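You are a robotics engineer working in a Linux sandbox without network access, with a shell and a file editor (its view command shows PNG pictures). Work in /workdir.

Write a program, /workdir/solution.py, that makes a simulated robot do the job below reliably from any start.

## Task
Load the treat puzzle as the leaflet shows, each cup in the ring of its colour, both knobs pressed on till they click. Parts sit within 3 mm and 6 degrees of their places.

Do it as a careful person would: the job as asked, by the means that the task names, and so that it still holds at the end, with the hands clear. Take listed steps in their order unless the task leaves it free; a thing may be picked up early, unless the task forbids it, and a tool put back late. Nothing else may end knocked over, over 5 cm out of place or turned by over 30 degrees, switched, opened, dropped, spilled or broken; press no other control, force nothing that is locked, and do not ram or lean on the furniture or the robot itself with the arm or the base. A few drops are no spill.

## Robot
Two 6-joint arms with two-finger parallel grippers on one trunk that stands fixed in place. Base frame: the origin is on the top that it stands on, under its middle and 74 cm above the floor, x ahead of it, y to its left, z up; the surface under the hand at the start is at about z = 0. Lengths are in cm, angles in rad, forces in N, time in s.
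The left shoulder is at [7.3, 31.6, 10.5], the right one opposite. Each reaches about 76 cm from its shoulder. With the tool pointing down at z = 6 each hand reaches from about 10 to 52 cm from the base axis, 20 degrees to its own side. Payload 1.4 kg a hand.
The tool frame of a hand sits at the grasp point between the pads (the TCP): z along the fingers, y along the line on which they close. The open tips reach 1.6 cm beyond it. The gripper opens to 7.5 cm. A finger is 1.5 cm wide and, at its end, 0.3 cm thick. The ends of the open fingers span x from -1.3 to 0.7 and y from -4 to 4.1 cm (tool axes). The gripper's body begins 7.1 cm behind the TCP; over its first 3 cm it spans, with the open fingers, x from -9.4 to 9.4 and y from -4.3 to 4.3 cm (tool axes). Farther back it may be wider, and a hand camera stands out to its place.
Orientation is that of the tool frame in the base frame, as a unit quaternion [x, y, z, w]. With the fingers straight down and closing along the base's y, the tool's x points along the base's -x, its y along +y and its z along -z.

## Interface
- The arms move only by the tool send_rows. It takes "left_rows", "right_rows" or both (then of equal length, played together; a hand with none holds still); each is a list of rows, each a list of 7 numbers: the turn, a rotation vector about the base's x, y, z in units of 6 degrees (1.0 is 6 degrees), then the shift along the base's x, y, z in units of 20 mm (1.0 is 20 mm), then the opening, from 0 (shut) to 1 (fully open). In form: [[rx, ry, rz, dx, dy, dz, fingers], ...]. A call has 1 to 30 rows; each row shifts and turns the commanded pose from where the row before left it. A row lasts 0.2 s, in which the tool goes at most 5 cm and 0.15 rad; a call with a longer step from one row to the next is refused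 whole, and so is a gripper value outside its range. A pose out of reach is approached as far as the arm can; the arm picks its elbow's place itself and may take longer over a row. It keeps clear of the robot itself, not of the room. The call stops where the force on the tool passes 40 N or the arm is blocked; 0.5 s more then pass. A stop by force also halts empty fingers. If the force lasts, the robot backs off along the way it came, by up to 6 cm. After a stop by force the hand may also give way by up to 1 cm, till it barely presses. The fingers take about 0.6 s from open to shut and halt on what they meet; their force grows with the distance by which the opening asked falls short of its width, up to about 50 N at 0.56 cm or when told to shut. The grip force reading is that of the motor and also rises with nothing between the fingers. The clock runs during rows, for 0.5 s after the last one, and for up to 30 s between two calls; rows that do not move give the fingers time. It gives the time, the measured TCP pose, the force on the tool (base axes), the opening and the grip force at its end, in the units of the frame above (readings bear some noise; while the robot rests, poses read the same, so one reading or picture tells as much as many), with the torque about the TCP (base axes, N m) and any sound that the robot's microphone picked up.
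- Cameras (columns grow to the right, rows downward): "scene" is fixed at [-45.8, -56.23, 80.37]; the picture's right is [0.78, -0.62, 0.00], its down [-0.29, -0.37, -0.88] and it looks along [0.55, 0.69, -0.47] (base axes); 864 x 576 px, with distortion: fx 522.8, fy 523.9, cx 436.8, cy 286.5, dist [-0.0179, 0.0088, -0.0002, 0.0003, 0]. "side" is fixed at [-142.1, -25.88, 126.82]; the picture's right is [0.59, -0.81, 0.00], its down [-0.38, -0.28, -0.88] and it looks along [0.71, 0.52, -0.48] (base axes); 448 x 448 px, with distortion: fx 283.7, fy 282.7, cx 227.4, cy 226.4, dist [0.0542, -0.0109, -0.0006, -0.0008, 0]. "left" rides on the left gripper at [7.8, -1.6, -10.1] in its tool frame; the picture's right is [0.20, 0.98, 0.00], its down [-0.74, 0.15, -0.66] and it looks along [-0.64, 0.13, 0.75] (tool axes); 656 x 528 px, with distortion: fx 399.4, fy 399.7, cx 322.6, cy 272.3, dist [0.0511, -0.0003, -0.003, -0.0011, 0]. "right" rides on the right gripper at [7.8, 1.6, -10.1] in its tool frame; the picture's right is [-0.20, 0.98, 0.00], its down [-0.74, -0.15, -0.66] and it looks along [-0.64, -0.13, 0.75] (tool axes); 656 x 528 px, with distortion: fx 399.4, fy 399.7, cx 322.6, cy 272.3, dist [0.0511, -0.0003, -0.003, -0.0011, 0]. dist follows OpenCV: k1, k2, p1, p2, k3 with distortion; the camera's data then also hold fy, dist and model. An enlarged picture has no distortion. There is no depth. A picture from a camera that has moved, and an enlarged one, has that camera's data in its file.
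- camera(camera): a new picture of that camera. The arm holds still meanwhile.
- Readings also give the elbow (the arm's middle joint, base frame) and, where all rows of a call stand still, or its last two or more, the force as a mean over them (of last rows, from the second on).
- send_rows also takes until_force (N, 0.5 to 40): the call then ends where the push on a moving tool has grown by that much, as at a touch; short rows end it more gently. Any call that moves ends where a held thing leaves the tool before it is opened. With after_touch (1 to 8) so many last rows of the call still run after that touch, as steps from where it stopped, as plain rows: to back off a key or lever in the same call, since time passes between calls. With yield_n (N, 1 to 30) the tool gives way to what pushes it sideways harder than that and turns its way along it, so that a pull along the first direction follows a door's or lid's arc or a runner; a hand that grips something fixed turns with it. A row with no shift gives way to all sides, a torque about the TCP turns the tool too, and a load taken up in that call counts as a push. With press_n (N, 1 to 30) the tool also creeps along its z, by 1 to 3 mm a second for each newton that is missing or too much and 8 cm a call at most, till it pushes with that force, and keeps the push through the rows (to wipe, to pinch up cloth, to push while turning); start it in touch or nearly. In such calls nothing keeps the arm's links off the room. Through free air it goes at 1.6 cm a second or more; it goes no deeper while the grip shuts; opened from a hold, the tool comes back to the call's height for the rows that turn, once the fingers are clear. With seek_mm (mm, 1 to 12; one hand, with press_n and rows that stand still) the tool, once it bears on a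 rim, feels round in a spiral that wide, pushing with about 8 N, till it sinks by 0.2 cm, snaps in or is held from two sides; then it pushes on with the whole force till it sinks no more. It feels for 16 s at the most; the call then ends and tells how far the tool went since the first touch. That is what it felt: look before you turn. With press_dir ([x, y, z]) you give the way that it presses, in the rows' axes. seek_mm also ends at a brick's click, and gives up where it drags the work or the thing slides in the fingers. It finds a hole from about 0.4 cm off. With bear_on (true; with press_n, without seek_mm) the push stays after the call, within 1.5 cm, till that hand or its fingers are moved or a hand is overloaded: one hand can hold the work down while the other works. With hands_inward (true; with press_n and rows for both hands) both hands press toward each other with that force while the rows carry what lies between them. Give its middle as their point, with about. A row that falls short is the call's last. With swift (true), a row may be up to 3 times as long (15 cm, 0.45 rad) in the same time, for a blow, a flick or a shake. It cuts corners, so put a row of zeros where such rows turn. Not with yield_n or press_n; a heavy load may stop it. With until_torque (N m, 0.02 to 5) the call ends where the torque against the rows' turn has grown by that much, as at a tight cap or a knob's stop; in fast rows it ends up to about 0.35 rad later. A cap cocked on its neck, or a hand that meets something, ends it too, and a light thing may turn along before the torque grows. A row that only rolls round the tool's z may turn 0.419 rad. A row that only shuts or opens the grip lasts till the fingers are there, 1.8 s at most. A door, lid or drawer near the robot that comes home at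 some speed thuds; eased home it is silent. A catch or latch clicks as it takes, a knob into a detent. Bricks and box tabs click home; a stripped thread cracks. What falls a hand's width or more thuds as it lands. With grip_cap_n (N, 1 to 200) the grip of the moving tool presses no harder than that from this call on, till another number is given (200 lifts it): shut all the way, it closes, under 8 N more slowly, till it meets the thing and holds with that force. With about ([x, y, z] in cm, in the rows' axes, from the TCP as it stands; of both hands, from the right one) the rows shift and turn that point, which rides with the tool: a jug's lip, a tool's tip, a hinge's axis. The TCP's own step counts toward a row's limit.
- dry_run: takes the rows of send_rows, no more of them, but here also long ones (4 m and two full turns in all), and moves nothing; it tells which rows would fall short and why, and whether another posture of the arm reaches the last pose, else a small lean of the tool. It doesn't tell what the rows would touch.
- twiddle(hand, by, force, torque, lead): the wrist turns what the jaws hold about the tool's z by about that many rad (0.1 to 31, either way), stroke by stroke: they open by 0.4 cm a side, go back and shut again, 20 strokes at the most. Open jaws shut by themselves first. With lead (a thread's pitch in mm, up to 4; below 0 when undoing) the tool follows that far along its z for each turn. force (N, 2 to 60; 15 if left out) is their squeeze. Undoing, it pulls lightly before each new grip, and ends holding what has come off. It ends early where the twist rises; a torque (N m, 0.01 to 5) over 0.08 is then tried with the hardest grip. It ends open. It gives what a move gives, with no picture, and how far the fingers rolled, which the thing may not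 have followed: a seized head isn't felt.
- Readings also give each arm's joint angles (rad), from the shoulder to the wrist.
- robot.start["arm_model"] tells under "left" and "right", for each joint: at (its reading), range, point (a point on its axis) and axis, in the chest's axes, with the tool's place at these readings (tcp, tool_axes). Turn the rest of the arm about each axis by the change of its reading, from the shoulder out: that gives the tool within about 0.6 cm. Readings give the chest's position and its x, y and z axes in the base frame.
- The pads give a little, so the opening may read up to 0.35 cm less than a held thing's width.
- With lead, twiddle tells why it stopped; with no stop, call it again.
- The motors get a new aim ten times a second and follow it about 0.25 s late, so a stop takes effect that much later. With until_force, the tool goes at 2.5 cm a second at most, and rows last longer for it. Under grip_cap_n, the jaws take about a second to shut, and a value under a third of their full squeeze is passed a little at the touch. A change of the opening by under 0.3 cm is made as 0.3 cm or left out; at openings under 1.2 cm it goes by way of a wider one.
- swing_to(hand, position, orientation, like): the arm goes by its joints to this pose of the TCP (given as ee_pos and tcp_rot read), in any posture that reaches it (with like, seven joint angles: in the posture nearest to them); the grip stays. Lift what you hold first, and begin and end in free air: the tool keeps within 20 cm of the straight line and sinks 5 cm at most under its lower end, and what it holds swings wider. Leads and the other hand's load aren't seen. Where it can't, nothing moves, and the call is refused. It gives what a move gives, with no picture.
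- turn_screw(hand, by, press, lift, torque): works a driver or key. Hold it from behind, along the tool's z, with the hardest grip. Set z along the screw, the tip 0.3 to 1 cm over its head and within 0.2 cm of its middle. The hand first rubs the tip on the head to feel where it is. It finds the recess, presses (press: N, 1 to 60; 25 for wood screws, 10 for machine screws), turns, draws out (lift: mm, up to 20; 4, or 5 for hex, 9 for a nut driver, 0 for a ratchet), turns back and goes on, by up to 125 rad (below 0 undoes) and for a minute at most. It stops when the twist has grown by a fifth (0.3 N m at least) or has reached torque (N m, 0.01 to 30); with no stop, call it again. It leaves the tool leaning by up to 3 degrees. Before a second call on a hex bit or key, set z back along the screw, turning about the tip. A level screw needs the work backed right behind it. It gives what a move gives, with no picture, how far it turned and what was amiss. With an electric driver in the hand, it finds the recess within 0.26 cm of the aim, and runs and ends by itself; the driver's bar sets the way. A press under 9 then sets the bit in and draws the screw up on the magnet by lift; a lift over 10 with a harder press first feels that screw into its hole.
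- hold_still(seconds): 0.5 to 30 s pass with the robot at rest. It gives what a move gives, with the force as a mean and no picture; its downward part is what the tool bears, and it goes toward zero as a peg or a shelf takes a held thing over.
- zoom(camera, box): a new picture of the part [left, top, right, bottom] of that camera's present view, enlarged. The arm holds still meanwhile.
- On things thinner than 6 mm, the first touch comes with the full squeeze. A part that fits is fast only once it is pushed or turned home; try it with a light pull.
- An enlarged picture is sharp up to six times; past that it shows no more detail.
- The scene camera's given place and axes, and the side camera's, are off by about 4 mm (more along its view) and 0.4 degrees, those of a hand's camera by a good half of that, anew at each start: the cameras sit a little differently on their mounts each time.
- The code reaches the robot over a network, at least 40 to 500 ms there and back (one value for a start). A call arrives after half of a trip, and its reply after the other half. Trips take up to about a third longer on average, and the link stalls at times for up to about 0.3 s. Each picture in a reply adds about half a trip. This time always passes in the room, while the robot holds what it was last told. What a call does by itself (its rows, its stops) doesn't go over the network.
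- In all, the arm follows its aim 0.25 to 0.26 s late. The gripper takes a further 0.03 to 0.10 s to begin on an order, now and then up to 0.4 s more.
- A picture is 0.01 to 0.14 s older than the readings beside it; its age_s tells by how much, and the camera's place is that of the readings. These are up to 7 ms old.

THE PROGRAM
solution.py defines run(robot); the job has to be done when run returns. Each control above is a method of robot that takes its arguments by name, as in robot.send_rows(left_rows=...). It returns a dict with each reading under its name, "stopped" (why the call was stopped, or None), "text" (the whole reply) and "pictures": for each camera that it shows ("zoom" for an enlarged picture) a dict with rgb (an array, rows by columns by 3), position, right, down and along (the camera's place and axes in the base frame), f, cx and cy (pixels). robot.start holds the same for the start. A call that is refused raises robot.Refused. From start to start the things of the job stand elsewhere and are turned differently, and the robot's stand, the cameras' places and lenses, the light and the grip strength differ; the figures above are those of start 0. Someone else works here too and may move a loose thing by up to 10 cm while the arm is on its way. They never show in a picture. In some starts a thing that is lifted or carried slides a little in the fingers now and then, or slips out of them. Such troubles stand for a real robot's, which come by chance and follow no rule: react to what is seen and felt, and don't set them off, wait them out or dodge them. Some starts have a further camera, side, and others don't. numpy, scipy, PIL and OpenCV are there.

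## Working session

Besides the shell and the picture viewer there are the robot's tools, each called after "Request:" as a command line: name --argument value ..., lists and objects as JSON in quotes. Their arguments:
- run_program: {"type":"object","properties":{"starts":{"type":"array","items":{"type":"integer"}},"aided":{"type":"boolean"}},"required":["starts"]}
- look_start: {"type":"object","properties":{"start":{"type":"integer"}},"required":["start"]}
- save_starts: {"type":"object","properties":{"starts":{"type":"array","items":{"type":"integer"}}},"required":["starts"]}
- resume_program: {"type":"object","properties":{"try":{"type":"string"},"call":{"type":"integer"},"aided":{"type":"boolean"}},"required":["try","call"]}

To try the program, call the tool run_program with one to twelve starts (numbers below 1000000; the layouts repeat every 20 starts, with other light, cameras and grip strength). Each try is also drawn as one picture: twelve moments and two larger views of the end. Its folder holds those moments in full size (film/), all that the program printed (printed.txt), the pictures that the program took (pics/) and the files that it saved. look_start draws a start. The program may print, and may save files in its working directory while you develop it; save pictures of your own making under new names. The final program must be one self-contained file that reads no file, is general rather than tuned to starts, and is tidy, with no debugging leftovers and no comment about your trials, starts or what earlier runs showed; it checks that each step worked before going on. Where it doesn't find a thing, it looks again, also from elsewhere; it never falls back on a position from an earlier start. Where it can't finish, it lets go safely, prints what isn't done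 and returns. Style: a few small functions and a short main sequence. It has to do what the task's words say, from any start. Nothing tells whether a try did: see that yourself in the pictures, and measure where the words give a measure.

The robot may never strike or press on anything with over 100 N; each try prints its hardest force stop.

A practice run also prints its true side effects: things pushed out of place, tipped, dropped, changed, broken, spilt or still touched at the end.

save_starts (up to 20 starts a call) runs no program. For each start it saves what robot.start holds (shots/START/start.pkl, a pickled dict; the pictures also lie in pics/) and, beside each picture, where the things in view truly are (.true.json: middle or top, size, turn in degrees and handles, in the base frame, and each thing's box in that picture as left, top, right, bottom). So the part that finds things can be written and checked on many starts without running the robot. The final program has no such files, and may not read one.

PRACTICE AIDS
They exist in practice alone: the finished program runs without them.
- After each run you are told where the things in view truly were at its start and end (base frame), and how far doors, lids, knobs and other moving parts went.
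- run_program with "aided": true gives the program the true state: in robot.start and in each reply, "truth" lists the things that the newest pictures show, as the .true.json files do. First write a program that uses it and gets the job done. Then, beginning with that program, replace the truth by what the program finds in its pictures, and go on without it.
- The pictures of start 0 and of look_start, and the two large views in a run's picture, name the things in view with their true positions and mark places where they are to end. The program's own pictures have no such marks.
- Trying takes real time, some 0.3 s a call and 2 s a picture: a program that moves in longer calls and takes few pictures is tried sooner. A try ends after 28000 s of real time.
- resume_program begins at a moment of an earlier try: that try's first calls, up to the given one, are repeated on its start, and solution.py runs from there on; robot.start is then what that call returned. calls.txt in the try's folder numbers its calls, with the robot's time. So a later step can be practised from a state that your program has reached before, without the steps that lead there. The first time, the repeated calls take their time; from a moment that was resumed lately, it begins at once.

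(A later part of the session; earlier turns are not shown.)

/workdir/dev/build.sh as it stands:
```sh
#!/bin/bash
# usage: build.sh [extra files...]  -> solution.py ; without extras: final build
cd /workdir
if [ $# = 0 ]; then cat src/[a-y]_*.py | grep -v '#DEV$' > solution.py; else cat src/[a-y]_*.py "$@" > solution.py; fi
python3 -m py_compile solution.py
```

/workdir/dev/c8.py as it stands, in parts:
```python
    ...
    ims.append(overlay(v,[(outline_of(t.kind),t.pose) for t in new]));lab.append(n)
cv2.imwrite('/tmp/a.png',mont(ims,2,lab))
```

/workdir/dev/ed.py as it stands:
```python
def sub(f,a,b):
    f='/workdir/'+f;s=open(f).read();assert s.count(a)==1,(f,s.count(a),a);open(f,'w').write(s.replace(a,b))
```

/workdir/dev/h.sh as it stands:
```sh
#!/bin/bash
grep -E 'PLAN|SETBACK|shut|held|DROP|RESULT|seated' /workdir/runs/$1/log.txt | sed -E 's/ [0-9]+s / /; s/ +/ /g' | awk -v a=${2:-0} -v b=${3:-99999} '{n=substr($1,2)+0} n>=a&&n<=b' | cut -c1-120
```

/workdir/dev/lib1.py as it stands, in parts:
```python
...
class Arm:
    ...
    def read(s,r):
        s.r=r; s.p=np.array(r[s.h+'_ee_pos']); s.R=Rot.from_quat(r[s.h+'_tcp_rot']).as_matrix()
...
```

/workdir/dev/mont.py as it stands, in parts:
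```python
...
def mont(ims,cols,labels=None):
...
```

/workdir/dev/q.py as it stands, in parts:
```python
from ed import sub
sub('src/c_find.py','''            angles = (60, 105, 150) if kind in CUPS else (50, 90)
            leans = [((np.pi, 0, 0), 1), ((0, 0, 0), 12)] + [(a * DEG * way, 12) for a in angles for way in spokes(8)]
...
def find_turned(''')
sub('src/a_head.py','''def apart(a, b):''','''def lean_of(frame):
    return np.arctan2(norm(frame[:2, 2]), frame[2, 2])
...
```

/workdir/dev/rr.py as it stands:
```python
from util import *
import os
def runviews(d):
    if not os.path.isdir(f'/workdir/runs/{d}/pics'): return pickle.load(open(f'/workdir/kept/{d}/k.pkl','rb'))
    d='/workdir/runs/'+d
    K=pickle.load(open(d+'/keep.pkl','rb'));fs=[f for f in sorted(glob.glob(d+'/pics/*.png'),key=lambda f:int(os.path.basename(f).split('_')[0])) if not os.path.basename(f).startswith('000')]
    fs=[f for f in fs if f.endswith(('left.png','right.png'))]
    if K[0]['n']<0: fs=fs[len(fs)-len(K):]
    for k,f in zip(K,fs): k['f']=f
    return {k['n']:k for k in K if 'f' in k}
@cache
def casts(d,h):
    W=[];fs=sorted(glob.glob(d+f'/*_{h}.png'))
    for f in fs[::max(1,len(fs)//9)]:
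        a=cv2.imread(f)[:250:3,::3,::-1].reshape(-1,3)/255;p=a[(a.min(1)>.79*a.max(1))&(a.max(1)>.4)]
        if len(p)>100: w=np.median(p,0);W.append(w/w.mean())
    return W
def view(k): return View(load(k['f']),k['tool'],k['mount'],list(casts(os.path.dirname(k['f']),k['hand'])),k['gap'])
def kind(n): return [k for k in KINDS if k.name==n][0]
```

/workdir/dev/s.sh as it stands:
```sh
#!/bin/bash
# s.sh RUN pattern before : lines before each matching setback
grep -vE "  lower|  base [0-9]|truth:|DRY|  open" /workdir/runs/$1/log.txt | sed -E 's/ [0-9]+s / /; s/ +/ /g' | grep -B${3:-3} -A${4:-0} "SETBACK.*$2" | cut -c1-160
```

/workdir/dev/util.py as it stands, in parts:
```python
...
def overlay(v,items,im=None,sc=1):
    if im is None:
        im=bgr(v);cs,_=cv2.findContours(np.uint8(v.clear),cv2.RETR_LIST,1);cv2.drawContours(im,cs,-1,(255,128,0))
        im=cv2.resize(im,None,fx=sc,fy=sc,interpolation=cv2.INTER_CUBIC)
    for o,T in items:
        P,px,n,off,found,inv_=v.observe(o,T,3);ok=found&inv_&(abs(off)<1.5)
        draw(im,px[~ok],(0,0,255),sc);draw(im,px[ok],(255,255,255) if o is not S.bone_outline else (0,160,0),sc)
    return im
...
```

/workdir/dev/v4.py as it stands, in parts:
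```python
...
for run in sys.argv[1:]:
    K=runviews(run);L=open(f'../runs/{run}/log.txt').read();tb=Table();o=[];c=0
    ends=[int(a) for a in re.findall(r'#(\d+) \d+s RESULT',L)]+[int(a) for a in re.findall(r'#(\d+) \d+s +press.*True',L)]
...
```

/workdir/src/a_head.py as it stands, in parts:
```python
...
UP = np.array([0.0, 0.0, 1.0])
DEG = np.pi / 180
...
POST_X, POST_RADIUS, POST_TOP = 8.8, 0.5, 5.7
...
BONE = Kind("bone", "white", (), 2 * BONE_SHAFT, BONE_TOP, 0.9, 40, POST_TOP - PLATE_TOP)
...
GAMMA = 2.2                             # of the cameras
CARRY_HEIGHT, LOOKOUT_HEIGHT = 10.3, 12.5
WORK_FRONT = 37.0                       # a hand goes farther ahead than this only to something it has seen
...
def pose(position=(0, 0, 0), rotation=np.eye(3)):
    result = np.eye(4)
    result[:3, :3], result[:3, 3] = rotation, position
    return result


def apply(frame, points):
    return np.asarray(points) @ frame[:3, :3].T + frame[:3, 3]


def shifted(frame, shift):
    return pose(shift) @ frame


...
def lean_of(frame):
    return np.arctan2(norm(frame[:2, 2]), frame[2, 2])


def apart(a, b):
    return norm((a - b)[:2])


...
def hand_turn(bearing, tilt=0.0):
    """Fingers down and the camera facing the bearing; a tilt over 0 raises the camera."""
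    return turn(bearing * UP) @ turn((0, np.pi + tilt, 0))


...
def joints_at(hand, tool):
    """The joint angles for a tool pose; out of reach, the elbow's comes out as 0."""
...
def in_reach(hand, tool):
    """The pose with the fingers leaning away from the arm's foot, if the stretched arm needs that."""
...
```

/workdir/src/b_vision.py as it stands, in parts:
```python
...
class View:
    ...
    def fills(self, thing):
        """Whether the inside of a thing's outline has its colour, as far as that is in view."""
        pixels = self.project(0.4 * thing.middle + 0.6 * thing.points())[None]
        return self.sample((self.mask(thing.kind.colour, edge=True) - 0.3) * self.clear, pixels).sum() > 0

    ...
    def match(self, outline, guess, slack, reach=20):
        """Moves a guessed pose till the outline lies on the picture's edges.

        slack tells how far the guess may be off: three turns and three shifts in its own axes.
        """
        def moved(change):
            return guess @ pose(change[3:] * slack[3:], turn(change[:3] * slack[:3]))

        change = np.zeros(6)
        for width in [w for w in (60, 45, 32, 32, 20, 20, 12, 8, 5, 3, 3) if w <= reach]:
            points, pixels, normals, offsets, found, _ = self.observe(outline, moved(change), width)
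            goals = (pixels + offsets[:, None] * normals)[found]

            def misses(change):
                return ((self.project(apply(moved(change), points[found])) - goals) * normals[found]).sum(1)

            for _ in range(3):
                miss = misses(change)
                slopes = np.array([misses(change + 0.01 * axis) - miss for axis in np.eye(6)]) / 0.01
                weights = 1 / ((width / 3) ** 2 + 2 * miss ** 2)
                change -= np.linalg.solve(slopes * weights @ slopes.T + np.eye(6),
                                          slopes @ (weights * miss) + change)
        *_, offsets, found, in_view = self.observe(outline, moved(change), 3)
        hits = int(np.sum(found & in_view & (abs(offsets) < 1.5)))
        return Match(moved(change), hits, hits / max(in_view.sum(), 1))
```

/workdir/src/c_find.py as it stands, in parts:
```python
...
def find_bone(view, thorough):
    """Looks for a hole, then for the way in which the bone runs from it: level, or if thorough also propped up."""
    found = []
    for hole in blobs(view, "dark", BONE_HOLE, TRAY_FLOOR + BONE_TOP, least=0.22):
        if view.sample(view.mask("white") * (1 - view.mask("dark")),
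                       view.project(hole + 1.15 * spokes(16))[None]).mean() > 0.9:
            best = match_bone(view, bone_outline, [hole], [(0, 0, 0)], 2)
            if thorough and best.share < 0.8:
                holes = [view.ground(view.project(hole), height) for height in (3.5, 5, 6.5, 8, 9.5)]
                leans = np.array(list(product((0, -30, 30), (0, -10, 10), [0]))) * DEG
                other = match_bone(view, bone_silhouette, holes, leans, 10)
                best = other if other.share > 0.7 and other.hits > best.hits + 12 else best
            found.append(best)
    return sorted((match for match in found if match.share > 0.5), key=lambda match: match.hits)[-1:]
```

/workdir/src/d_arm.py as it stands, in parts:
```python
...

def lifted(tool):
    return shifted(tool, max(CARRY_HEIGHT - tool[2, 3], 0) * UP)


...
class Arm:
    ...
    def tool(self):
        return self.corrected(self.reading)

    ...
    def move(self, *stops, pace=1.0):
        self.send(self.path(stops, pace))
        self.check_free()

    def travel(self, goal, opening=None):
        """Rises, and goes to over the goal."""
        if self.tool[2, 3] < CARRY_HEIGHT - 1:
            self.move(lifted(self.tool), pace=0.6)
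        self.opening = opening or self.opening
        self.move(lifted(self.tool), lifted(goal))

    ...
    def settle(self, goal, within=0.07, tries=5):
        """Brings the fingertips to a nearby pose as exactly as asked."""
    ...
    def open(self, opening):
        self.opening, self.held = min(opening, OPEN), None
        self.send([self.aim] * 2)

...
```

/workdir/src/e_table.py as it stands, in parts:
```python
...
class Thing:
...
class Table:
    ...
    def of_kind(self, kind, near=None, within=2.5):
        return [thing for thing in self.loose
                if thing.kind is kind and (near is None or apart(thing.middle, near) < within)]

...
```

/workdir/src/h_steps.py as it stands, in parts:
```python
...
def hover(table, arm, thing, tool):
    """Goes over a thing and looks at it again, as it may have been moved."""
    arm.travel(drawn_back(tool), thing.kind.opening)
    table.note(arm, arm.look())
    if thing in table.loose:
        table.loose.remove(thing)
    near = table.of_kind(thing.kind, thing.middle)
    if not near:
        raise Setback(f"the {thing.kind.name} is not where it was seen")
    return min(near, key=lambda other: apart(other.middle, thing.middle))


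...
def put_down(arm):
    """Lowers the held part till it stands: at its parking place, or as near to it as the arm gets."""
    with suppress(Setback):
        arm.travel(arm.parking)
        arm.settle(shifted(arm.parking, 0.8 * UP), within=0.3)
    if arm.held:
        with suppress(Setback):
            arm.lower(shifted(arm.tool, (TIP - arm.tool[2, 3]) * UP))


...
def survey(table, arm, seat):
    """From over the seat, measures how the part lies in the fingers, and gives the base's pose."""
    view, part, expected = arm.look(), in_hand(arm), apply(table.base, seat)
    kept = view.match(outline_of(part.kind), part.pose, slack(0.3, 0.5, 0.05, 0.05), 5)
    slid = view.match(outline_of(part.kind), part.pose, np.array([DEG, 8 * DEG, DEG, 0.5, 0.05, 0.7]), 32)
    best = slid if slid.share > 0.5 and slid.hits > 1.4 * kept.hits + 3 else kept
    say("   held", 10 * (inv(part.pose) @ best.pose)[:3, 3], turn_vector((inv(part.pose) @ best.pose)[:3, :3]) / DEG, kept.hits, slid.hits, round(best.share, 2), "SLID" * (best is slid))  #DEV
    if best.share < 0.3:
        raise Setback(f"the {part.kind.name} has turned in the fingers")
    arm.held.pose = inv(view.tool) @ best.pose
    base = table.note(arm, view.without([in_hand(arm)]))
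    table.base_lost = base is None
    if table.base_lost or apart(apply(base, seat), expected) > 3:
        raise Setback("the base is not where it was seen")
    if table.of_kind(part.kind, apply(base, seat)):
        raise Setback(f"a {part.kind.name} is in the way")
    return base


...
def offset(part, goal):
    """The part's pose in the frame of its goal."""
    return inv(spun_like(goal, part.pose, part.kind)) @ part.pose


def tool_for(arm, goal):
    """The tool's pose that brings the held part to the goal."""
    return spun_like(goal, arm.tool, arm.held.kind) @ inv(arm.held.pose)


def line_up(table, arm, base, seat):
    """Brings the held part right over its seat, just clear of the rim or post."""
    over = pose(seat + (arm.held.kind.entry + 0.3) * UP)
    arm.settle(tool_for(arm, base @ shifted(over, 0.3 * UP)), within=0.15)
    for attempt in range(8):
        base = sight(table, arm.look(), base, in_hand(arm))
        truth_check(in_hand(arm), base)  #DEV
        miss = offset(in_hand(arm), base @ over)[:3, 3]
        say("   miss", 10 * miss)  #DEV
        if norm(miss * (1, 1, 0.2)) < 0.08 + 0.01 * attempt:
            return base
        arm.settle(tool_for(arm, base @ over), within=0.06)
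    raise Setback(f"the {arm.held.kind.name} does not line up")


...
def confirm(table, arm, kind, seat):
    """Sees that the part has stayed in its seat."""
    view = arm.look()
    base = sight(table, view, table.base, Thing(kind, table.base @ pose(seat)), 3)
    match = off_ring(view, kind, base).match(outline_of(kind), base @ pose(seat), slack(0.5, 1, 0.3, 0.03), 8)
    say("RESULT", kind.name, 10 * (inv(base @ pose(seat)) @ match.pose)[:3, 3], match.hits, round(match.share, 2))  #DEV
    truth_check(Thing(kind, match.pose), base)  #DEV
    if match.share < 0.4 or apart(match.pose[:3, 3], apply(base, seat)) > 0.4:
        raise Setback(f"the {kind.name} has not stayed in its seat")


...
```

```bash
cd /workdir/dev; for r in 301 304 306 317 319; do echo == $r; grep -E 'seen.*bone\[' ../runs/033_start$r/log.txt | sed -E 's/ [0-9]+s / /; s/ +/ /g; s/(blue|red |purp|yell|knob|mint|live)\[[^]]*\]//g' | head -4; done; python3 - <<'E'
from rr import *
import re
ims=[];lab=[]
for r in (301,304,306,317,319):
    run=f'033_start{r}';L=open(f'../runs/{run}/log.txt').read();L=L[:L.index('PLAN bone')];n=int(re.findall(r'#(\d+) \d+s +seen.*bone\[',L)[-1])
    v=view(runviews(run)[n]);F=find_bone(v,True);print(r,n,[(m.hits,round(m.share,2),round(lean_of(m.pose)/DEG)) for m in F])
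    ims.append(cv2.resize(overlay(v,[(bone_silhouette,m.pose) for m in F]),None,fx=.66,fy=.66,interpolation=cv2.INTER_AREA));lab.append(n)
cv2.imwrite('/tmp/a.png',mont(ims,3,lab))
E
```

```text
== 301
#6 seen left bone[ 37.6 -15.2 1.1] 
#61 seen left  bone[41.5 1.9 0.7]
#256 seen left  bone[41.6 1.1 0.7]
#277 seen right bone[ 38.1 -13.3 0.7]  
== 304
#258 seen left bone[41.8 1.3 1.1]
#299 seen right  bone[ 39.2 -15. 0.4] 
#303 seen right bone[ 39.4 -15.1 0.7] 
== 306
#17 seen left  bone[40.1 -0.8 0.8]
#277 seen left bone[38.2 -3.1 0.7] 
#281 seen left bone[38.3 -3. 0.7] 
#285 seen left  bone[37.9 -2.8 0.7]
== 317
#6 seen left  bone[ 37.5 -14.8 0.9] 
#38 seen left bone[39.6 3. 1.2]
#255 seen left bone[ 37.7 -14.4 1.2]
#259 seen left bone[ 37.8 -14.5 1.2]
== 319
#6 seen left  bone[42. 1. 0.5]
#314 seen left  bone[41.5 1.5 0.5]
#524 seen right   bone[ 38.5 -15. 0.5]
#528 seen right bone[ 38.7 -14.9 0.8] 
301 256 [(55, np.float64(0.53), 0)]
304 258 [(51, np.float64(0.5), 1)]
306 17 [(164, np.float64(0.99), 4)]
317 38 [(55, np.float64(0.54), 1)]
319 314 [(65, np.float64(0.55), 3)]
```

View /tmp/a.png

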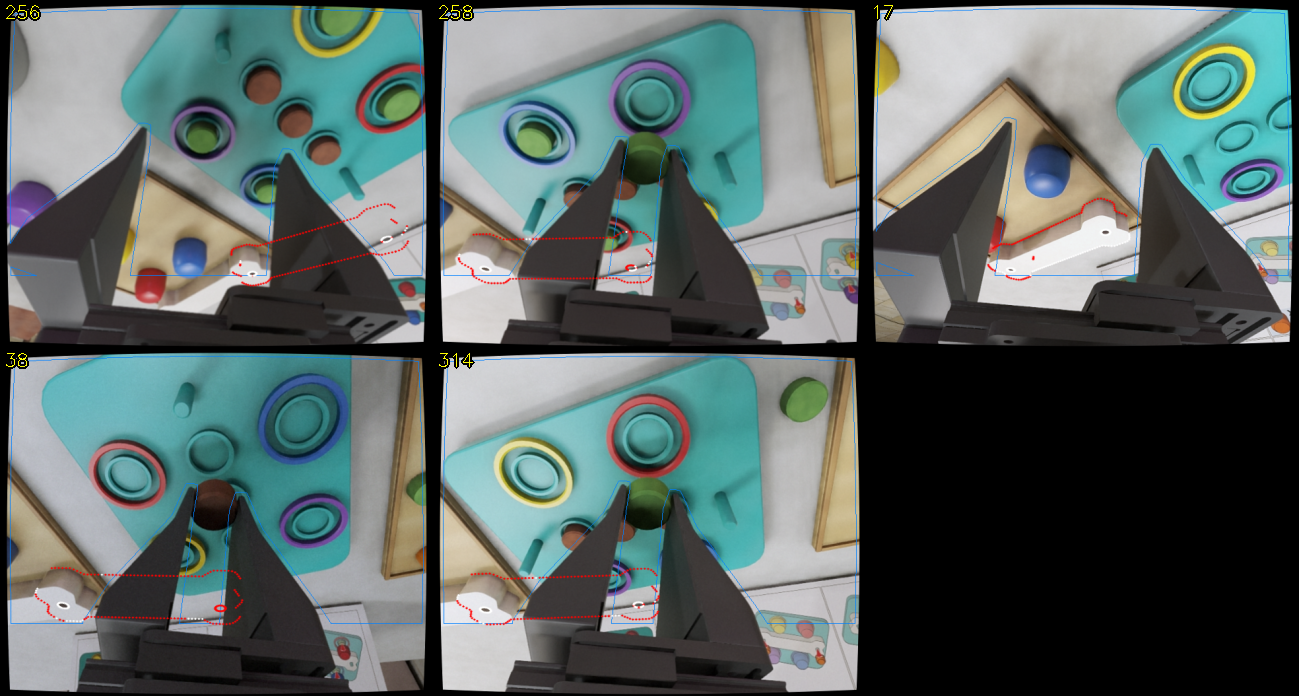

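```bash
cd /workdir/dev; python3 - <<'E'
from ed import *
sub('src/c_find.py','if match.share > 0.5), key','if match.share > 0.7), key')
E
echo == 317; awk '{n=substr($1,2)+0} n>=259&&n<=300' ../runs/033_start317/log.txt | grep -v '  base [0-9]' | sed -E 's/ [0-9]+s / /; s/ +/ /g' | cut -c1-130; echo == 312; ./s.sh 033_start312 'stayed' 7 12
```

```text
== 317
#259 seen left bone[ 37.8 -14.5 1.2]
#262 DRY right hand would fall short: row 18, 19, 20, 21, 22, 23 (row 18: joint 4 at its end (1 is at the shoulder); short by 0.5 
#274 PLAN bone False right 4.2 tilt 1 [ 37.6 -18.1 3.8] 88 [ 37.7 -15.1 3.7] 88 tilt 1
#276 seen right yell[ 22.2 -10.9 0.6] bone[ 38.4 -13.9 0.8]
#279 pick [0.4 0.4 0.3] 139 0.83
#281 pick [ 0.7 -1.6 -0.7] 82 0.75
#283 open [ 0.1 0.7 -0.1] 6.01
#284 shut [ 0.3 0.8 -0.3] 4.56
#290 lower [ 0.1 0.5 25.4] [0.6 0. 0.2] [ 1.7 -1.9 -2.9]
#291 lower [-0.2 0.2 22.3] [-0.1 0.5 -0.7] [ 1.8 -2.1 -3.2]
#292 lower [ 0.3 0.1 21. ] [ 0.7 -0.3 1.2] [ 1.4 -2.3 -4.9]
#293 lower [-0.1 -0.3 20.4] [0.8 0.1 1.7] [ 1.5 -2. -7.3]
#294 lower [ 0. 0.2 18.6] [0.7 0.1 3.7] [ 1.5 -2.2 -8.5]
#295 lower [-0.1 0.1 18.5] [0.6 0.1 6. ] [ 1.5 -2.3 -11.5]
#296 lower [ 0. 0. 18.4] [0.8 0.9 9.4] [ 1.5 -2.3 -14.4]
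#297 STRAIN [ 1.5 -2.3 -17.3] [ 1. 1.4 10.5]
#297 lower [ 0. 0. 18.3] [ 1. 1.4 10.5] [ 1.5 -2.3 -17.3]
== 312
#450 seen right 
#453 sight 136 0.83 [-0.4 -0.1 0.2]
#453 miss [ 0.4 -0. 1.8]
#462 sight 105 0.81 [-0.6 -0.8 -0.3]
#462 seated? [-1.3 0.6 2.9]
#466 sight 219 0.81 [ 1.1 -1.4 4.5]
#466 RESULT blue cup [-0. -0.1 -0. ] 0 0.0
#466 SETBACK the blue cup has not stayed in its seat
#470 seen right 
#473 LOOK left [37. 16.2] [33.3 17.8]
#474 seen left 
#476 LOOK left [50. 3.2] [32.9 13.6]
#477 seen left blue[37.7 7.7 1.7]
#479 PLAN blue cup True left 0.3 tilt -8 [37.6 7.8 4.5] -37 [37.7 7.8 4.6] -37 tilt -8
#481 seen left blue[38.1 7.8 1.9]
#484 pick [ 1.8 1.7 -0.8] 25 0.96
#487 pick [-0.1 -0.2 0.2] 30 1.0
#489 shut [-1.7 -0.1 -2.2] 4.51
#493 held [1.1 0.1 0.2] [-0.1 0.1 -0. ] 28 29 0.64 
#493 seen left 
```

```bash
cd /workdir/dev; echo == 317; awk '{n=substr($1,2)+0} n>=321&&n<=400' ../runs/033_start317/log.txt | grep -v '  base [0-9]' | sed -E 's/ [0-9]+s / /; s/ +/ /g' | cut -c1-130 | head -70;  python3 - <<'E'
from rr import *
ims=[cv2.resize(overlay(view(runviews(r)[n]),[]),None,fx=.66,fy=.66,interpolation=cv2.INTER_AREA) for r,n in (('033_start312',466),('033_start317',317),('033_start317',302))]
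cv2.imwrite('/tmp/a.png',mont(ims,3,[466,317,302]))
E
```

```text
== 317
#321 seen left red [ 23.9 -24. 1.2] bone[ 35.4 -14.2 1.2] blue[30.1 -9.5 1. ]
#336 PLAN bone True right 4.5 tilt 15 [ 35.1 -17.5 3.8] -94 [26.6 15.3 4.4] -177 tilt 16
#338 seen right bone[ 35. -13.4 0.2]
#342 pick [ 2. -0.8 0.6] 96 0.93
#344 pick [ 0.5 -0.4 0. ] 74 0.83
#345 open [0.1 0.6 1. ] 6.08
#346 shut [-0.2 0.3 0.4] 4.56
#350 STRAIN [-1.8 16. 11. ] [ 0.6 -1.1 -0.2]
#351 held [ 0.4 -0.3 0.2] [ 0.1 -0.1 0.1] 25 38 0.51 
#351 seen right 
#352 STRAIN [-6.7 33.5 13.3] [ 0.9 -4.6 -1.1]
#353 SETBACK something is in the hand's way
#357 STRAIN [ -5.1 -10.5 -17.1] [-0.5 -1.1 3.1]
#358 STRAIN [-14.6 -21. -26.2] [0.9 0.5 8.5]
#360 lower [-0.1 0.4 32.2] [-0.1 -0.7 1.8] [ 0.7 -1.4 -4.4]
#361 lower [ 0. 0.2 32.1] [-1.3 -0.9 2.2] [ 0.7 -1.6 -7.3]
#362 lower [ 0.1 0.1 31.9] [-1.3 0.1 3.6] [ 0.6 -1.6 -10. ]
#367 seen right yell[ 27.7 -14. 0.2] bone[ 36.2 -12. 2.6]L0.97
#382 PLAN bone True left 4.2 tilt -21 [ 35.8 -11.9 5.3] -98 [28.8 16.3 4.4] 7 tilt -31
#384 seen left red [ 23.9 -24.1 1.3] yell[ 27.8 -14.4 1.2] bone[ 36.4 -12.9 3.8]L0.96
#387 pick [ 1.1 -0.8 0.1] 127 0.95
#393 pick [1.9 2.8 1. ] 129 0.85
#394 open [-0.5 0.4 0.6] 5.98
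#395 shut [0.1 1.6 0.1] 4.56
#399 held [-1.2 -0. -0.5] [-0. -0.2 -0.1] 95 92 0.84 
#399 seen left knob[41.9 34.6 1.4]
```

View /tmp/a.png

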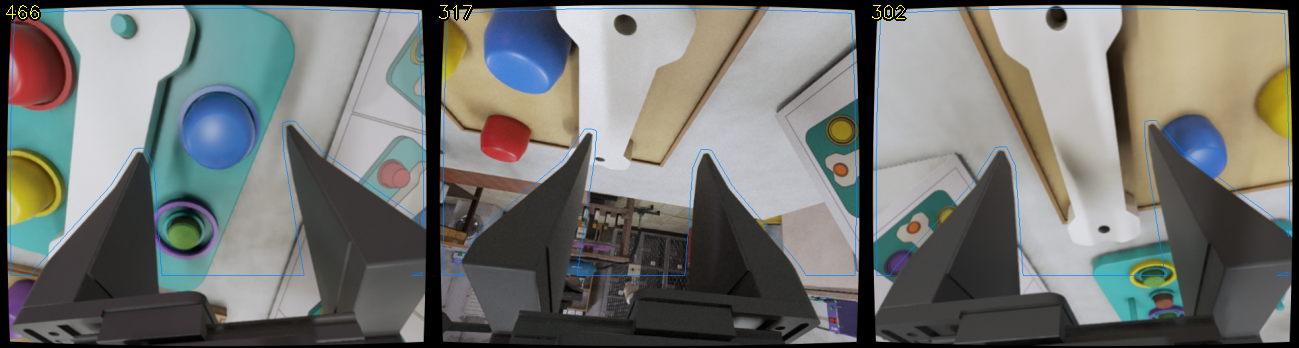

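```bash
cd /workdir/dev; sed -n '347,359p' ../runs/033_start317/calls.txt | tr '\n' ';'; grep -E '^#(32[2-9]|33[0-9]) .*DRY' ../runs/033_start317/log.txt | cut -c1-170; python3 - <<'E'
from rr import *
K=runviews('033_start317')
for n in (344,351):
    k=K[n];print(k['tool'],joints_at('right',k['tool']))
T=pose((26.6,15.3,10.3),hand_turn(-177*DEG,16*DEG));print(joints_at('right',T),joints_at('right',in_reach('right',T)))
T[2,3]=4.4;print(joints_at('right',T))
ims=[cv2.resize(overlay(view(K[n]),[]),None,fx=.66,fy=.66,interpolation=cv2.INTER_AREA) for n in (344,351,367)]
cv2.imwrite('/tmp/a.png',mont(ims,3,[344,351,367]))
E
```

```text
347 471.7 s send_rows;348 473.3 s send_rows;349 479.9 s send_rows;350 482.9 s send_rows;351 483.0 s camera;352 486.6 s send_rows;353 487.5 s swing_to;354 488.3 s send_rows;355 494.9 s send_rows;356 497.9 s send_rows;357 503.5 s send_rows;358 506.3 s send_rows;359 507.1 s swing_to;[[  0.03   1.    -0.01  35.08]
 [  0.97  -0.02   0.26 -16.65]
 [  0.26  -0.02  -0.97   3.3 ]
 [  0.     0.     0.     1.  ]] [ 0.16  0.17  1.84  1.09 -0.26  1.77]
[[ 0.96  0.    0.26 26.74]
 [ 0.02 -1.   -0.06 13.75]
 [ 0.26  0.07 -0.96  9.2 ]
 [ 0.    0.    0.    1.  ]] [ 1.31  0.81  0.64  1.68  0.27 -1.85]
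[ 1.31  0.79  0.65  1.62  0.27 -1.89] [ 1.31  0.79  0.65  1.62  0.27 -1.89]
[ 1.31  0.78  0.89  1.38  0.27 -1.89]
```

View /tmp/a.png

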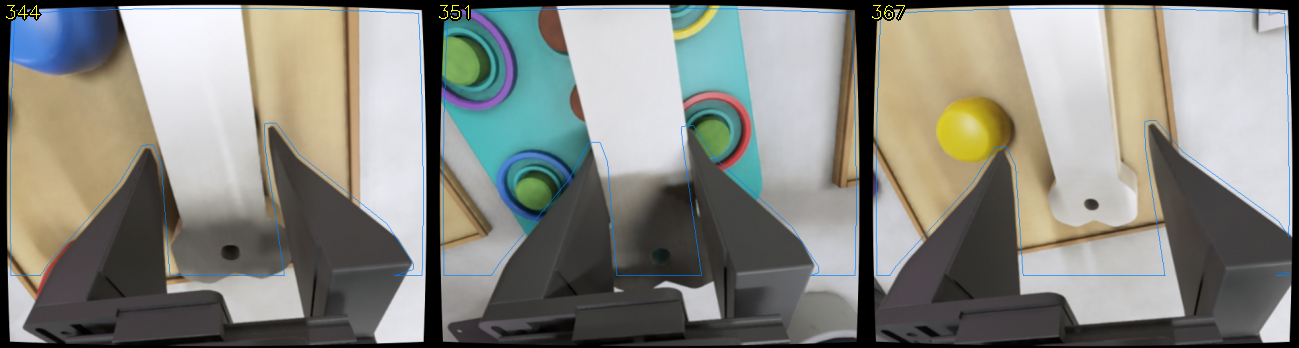

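```bash
cd /workdir/dev; python3 - <<'E'
from ed import *
sub('src/d_arm.py','''def lifted(tool):
    return shifted(tool, max(CARRY_HEIGHT - tool[2, 3], 0) * UP)''','''def lifted(tool, height=CARRY_HEIGHT):
    return shifted(tool, max(height - tool[2, 3], 0) * UP)''')
sub('src/d_arm.py','''        if self.tool[2, 3] < CARRY_HEIGHT - 1:
            self.move(lifted(self.tool), pace=0.6)
        self.opening = opening or self.opening
        self.move(lifted(self.tool), lifted(goal))''','''        height = BONE_HEIGHT if self.held and self.held.kind is BONE else CARRY_HEIGHT
        if self.tool[2, 3] < height - 1:
            self.move(lifted(self.tool, height), pace=0.6)
        self.opening = opening or self.opening
        self.move(lifted(self.tool, height), lifted(goal, height))''')
sub('src/a_head.py','CARRY_HEIGHT, LOOKOUT_HEIGHT = 10.3, 12.5','CARRY_HEIGHT, BONE_HEIGHT, LOOKOUT_HEIGHT = 10.3, 11.8, 12.5        # of the TCP')
sub('src/h_steps.py','''        arm.settle(shifted(arm.parking, 0.8 * UP), within=0.3)
''','''        for height in (4.5, 0.8):
            arm.settle(shifted(arm.parking, height * UP), within=0.3)
''')
sub('src/b_vision.py','hits / max(in_view.sum(), 1))','(hits + 1) / (in_view.sum() + 1))')
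sub('src/h_steps.py','''    if match.share < 0.4 or apart(match.pose[:3, 3], apply(base, seat)) > 0.4:
''','''    part = Thing(kind, match.pose)
    if match.share < 0.4 or not view.fills(part) or norm(offset(part, base @ pose(seat))[:2, 3]) > 0.4:
''')
E
./h.sh 033_start319 0 300 | head -50; grep -E 'NOTE' ../runs/033_start319/log.txt | cut -c1-200 | head -5; for r in 301 319; do ./s.sh 033_start$r 'base is not' 3 0; done; for r in 301 311 312; do ./s.sh 033_start$r 'has moved' 3 1; done
```

```text
#16 PLAN liver treat True left -0.1 tilt 0 [28.4 35.1 3. ] 15 [32.5 17.4 4. ] -46 tilt 0
#26 shut [-0.7 0.9 -1. ] 2.48
#29 NOTE send_rows ['heard: thud', 'stopped in row 11 (left hand): the held thing left the tool; the commanded pose is n
#30 SETBACK the liver treat has slipped
#36 PLAN liver treat True left -0.0 tilt 0 [30.7 50. 3.2] 45 [32.8 17.3 4. ] -76 tilt 0
#47 shut [-1.3 -0.1 -0.9] 2.48
#51 held [ 0.2 -0. -0.4] [-0. 0. -0.] 36 36 1.0 
#69 seated? [-0.3 -0.3 0.5]
#73 RESULT liver treat [-0.4 -0.5 0.1] 57 0.79
#75 PLAN liver treat True left 0.3 tilt -8 [39.8 46.1 3.1] 30 [32.7 13. 4.1] -61 tilt -8
#88 shut [ 0.1 -0.7 -0.6] 2.42
#92 held [ 0.4 -0. -0.6] [-0. 0.1 -0. ] 38 39 1.0 
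#108 seated? [-0.2 -0. 1.2]
#112 RESULT liver treat [0.3 0.1 0.1] 54 0.75
#120 PLAN liver treat True left 0.7 tilt 0 [17. 26. 2.4] 30 [32.3 8.2 4. ] 59 tilt 0
#131 shut [-1. 0.2 -0.9] 2.42
#133 NOTE send_rows ['stopped in row 5 (left hand): the held thing left the tool; the commanded pose is now the measured
#134 SETBACK the liver treat has slipped
#146 PLAN liver treat True left 0.4 tilt 0 [ 9. 16.9 2.6] -30 [33.1 7.1 4. ] 61 tilt 0
#155 SETBACK out of reach
#165 PLAN liver treat True right 0.7 tilt -16 [ 8.7 16.7 2.7] 105 [32.3 7.3 4.2] 59 tilt -16
#167 SETBACK the liver treat is not where it was seen
#184 PLAN liver treat True right 1.6 tilt -24 [ 6.9 18.4 3.3] 105 [29.1 7.3 4.2] 57 tilt -24
#187 SETBACK the liver treat needs another grip
#238 PLAN liver treat True left 2.6 tilt 16 [ 6.8 18.5 3.5] -75 [29.5 8. 4.2] 72 tilt 16
#240 SETBACK the liver treat is not where it was seen
#261 PLAN liver treat True left 1.1 tilt 8 [ 8.7 16.9 2.7] -45 [33.1 8.1 4.1] 77 tilt 8
#272 shut [-1.3 0.2 0.1] 2.42
#276 held [ 0.2 -0.3 -0.1] [-0. -0. -0.] 23 24 0.66 
#293 seated? [ 0.7 -0.2 0.8]
#297 RESULT liver treat [-0.9 0. -0.1] 68 0.94
#299 PLAN mint treat True left -0.3 tilt 0 [35.9 38. 3.5] 15 [26.4 17.5 4. ] -31 tilt 0
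#29 49s NOTE send_rows ['heard: thud', 'stopped in row 11 (left hand): the held thing left the tool; the commanded pose is now the measured one']
#133 186s NOTE send_rows ['stopped in row 5 (left hand): the held thing left the tool; the commanded pose is now the measured one']
#154 214s NOTE send_rows ["left hand out of reach, approached as far as the arm can: row 1 (row 1: the arm would meet the robot's body; s"]
#951 1096s NOTE send_rows ['heard: snap']
#992 1151s NOTE send_rows ['heard: snap']
#456 shut [-0.1 0.1 0.8] 4.58
#460 held [-0.4 0.1 0.5] [0.1 0. 0. ] 39 39 0.81 
#460 seen left 
#460 SETBACK the base is not where it was seen
#592 shut [ 0.6 -0.5 -1.6] 4.58
#596 held [ 0.7 -0.1 0.2] [ 0.2 0. -0. ] 35 37 0.73 
#596 seen right knob[19.5 37.3 2.2]
#596 SETBACK the base is not where it was seen
#209 PLAN mint treat True left 0.1 tilt 0 [38.6 49.3 3.1] 30 [19.1 6.2 4. ] 27 tilt 0
#211 seen left mint[38.7 49.5 0.7]
#214 pick [0. 0. 0.] 0 0.0
#214 SETBACK the mint treat has moved
#218 seen left mint[30.6 52.8 0.9]
#112 PLAN mint treat True left 0.1 tilt 0 [33.3 42.4 3.4] 30 [27.3 7.8 4. ] -152 tilt 0
#114 seen left mint[39.8 36.4 0.6] mint[33.3 43.2 1. ] knob[25.9 49.3 0.9]
#117 pick [0. 0. 0.] 0 0.0
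#117 SETBACK the mint treat has moved
#121 seen left mint[29.3 51.9 1.3] knob[25.9 49.4 0.9] knob[37.2 51.6 0.9] mint[39.8 36.5 0.7] mint[40.7 44.4 1. ]
#19 PLAN liver treat True left 0.0 tilt 0 [31.3 25.6 3. ] -15 [31. 8.4 4. ] -82 tilt 0
#21 seen left live[41.4 32.8 0.8] mint[25.8 23.2 0.1] mint[39.3 41.7 1.1] mint[36.6 25.5 0.8] live[30.9 25.7 0.7]
#24 pick [0. 0. 0.] 0 0.0
#24 SETBACK the liver treat has moved
#28 seen left live[33. 32.3 0.7] mint[39.3 41.8 1. ] knob[25.8 29.4 0.7] mint[36.4 25.5 0.8] mint[25.7 23.2 0.4]
```

```bash
cd /workdir/dev; grep -E '^#460 ' ../runs/033_start301/log.txt;  grep -E '^#596 ' ../runs/033_start319/log.txt; ./h.sh 033_start301 440 540 | grep -E 'PLAN|SETB'; ./h.sh 033_start319 570 760 | grep -E 'PLAN|SETB'; python3 - <<'E'
from rr import *
ims=[cv2.resize(overlay(view(runviews(r)[n]),[]),None,fx=.66,fy=.66,interpolation=cv2.INTER_AREA) for r,n in (('033_start301',460),('033_start319',596))]
cv2.imwrite('/tmp/a.png',mont(ims,2,[460,596]))
E
```

```text
#460 717s    held [-0.4  0.1  0.5] [0.1 0.  0. ] 39 39 0.81 
#460 717s    base 212 0.87
#460 717s    base 212 0.87
#460 717s    seen left 
#460 717s SETBACK the base is not where it was seen
#596 647s    held [ 0.7 -0.1  0.2] [ 0.2  0.  -0. ] 35 37 0.73 
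#596 647s    base 183 0.89
#596 647s    base 35 0.18
#596 647s    seen right knob[19.5 37.3  2.2]
#596 647s SETBACK the base is not where it was seen
#446 PLAN yellow cup True left 0.5 tilt -7 [ 20.7 -12. 3.2] -75 [17.9 21.9 4.6] -91 tilt -8
#460 SETBACK the base is not where it was seen
#474 PLAN yellow cup True left 0.7 tilt 0 [ 21.2 -13.9 4. ] -180 [19.8 19.3 4.5] -62 tilt 0
#506 PLAN blue cup True right 0.0 tilt -8 [ 29.9 -10.5 4. ] 45 [28.2 5.6 4.6] 102 tilt -8
#508 SETBACK the blue cup is not where it was seen
#514 PLAN blue cup True right 0.1 tilt -8 [29.7 -8.1 3.4] 45 [27.8 6.9 4.6] 108 tilt -8
#577 PLAN red cup True right 2.6 tilt -24 [ 29.4 -18.8 3.2] 30 [25. 19.1 4.6] 58 tilt -24
#596 SETBACK the base is not where it was seen
#676 PLAN red cup False right 2.6 tilt 0 [ 30.7 -18.3 3.7] 30 [39.4 -8.6 3.5] 112 tilt 0
#706 PLAN red cup True left 1.7 tilt -24 [39. -8.4 3.1] -45 [27.1 19. 4.6] -33 tilt -24
```

View /tmp/a.png

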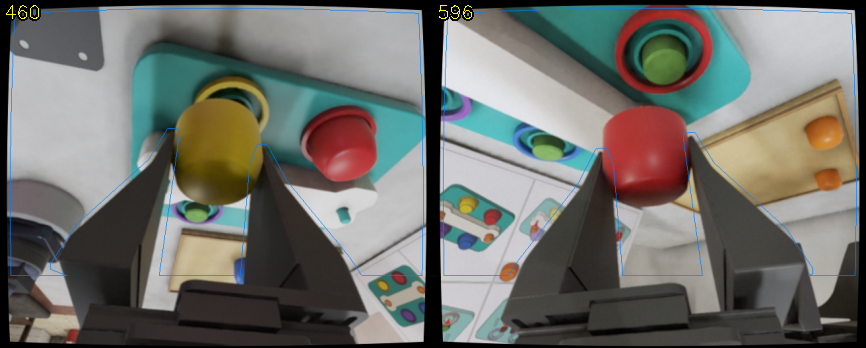

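```bash
cd /workdir/dev; python3 - <<'E'
from ed import *
sub('src/h_steps.py','''    arm.settle(tool_for(arm, base @ shifted(over, 0.3 * UP)), within=0.15)
''','''    arm.settle(tool_for(arm, base @ pose((*seat[:2], POST_TOP + 0.6))), within=0.5)
    arm.settle(tool_for(arm, base @ shifted(over, 0.3 * UP)), within=0.15)
''')
sub('src/h_steps.py','apart(apply(base, seat), expected) > 3:','apart(apply(base, seat), expected) > 4.5:')
sub('src/h_steps.py','near = table.of_kind(thing.kind, thing.middle)','near = table.of_kind(thing.kind, thing.middle, within=4)')
E
./build.sh dev/hooks.py; python3 mock.py 17 2>&1 | tail -4 | cut -c1-250
```

```text
The puzzle is loaded.
17 missing ['knob'] calls 568 pics 125 bumps [('seek', 510, np.float64(0.37))] 39s
```

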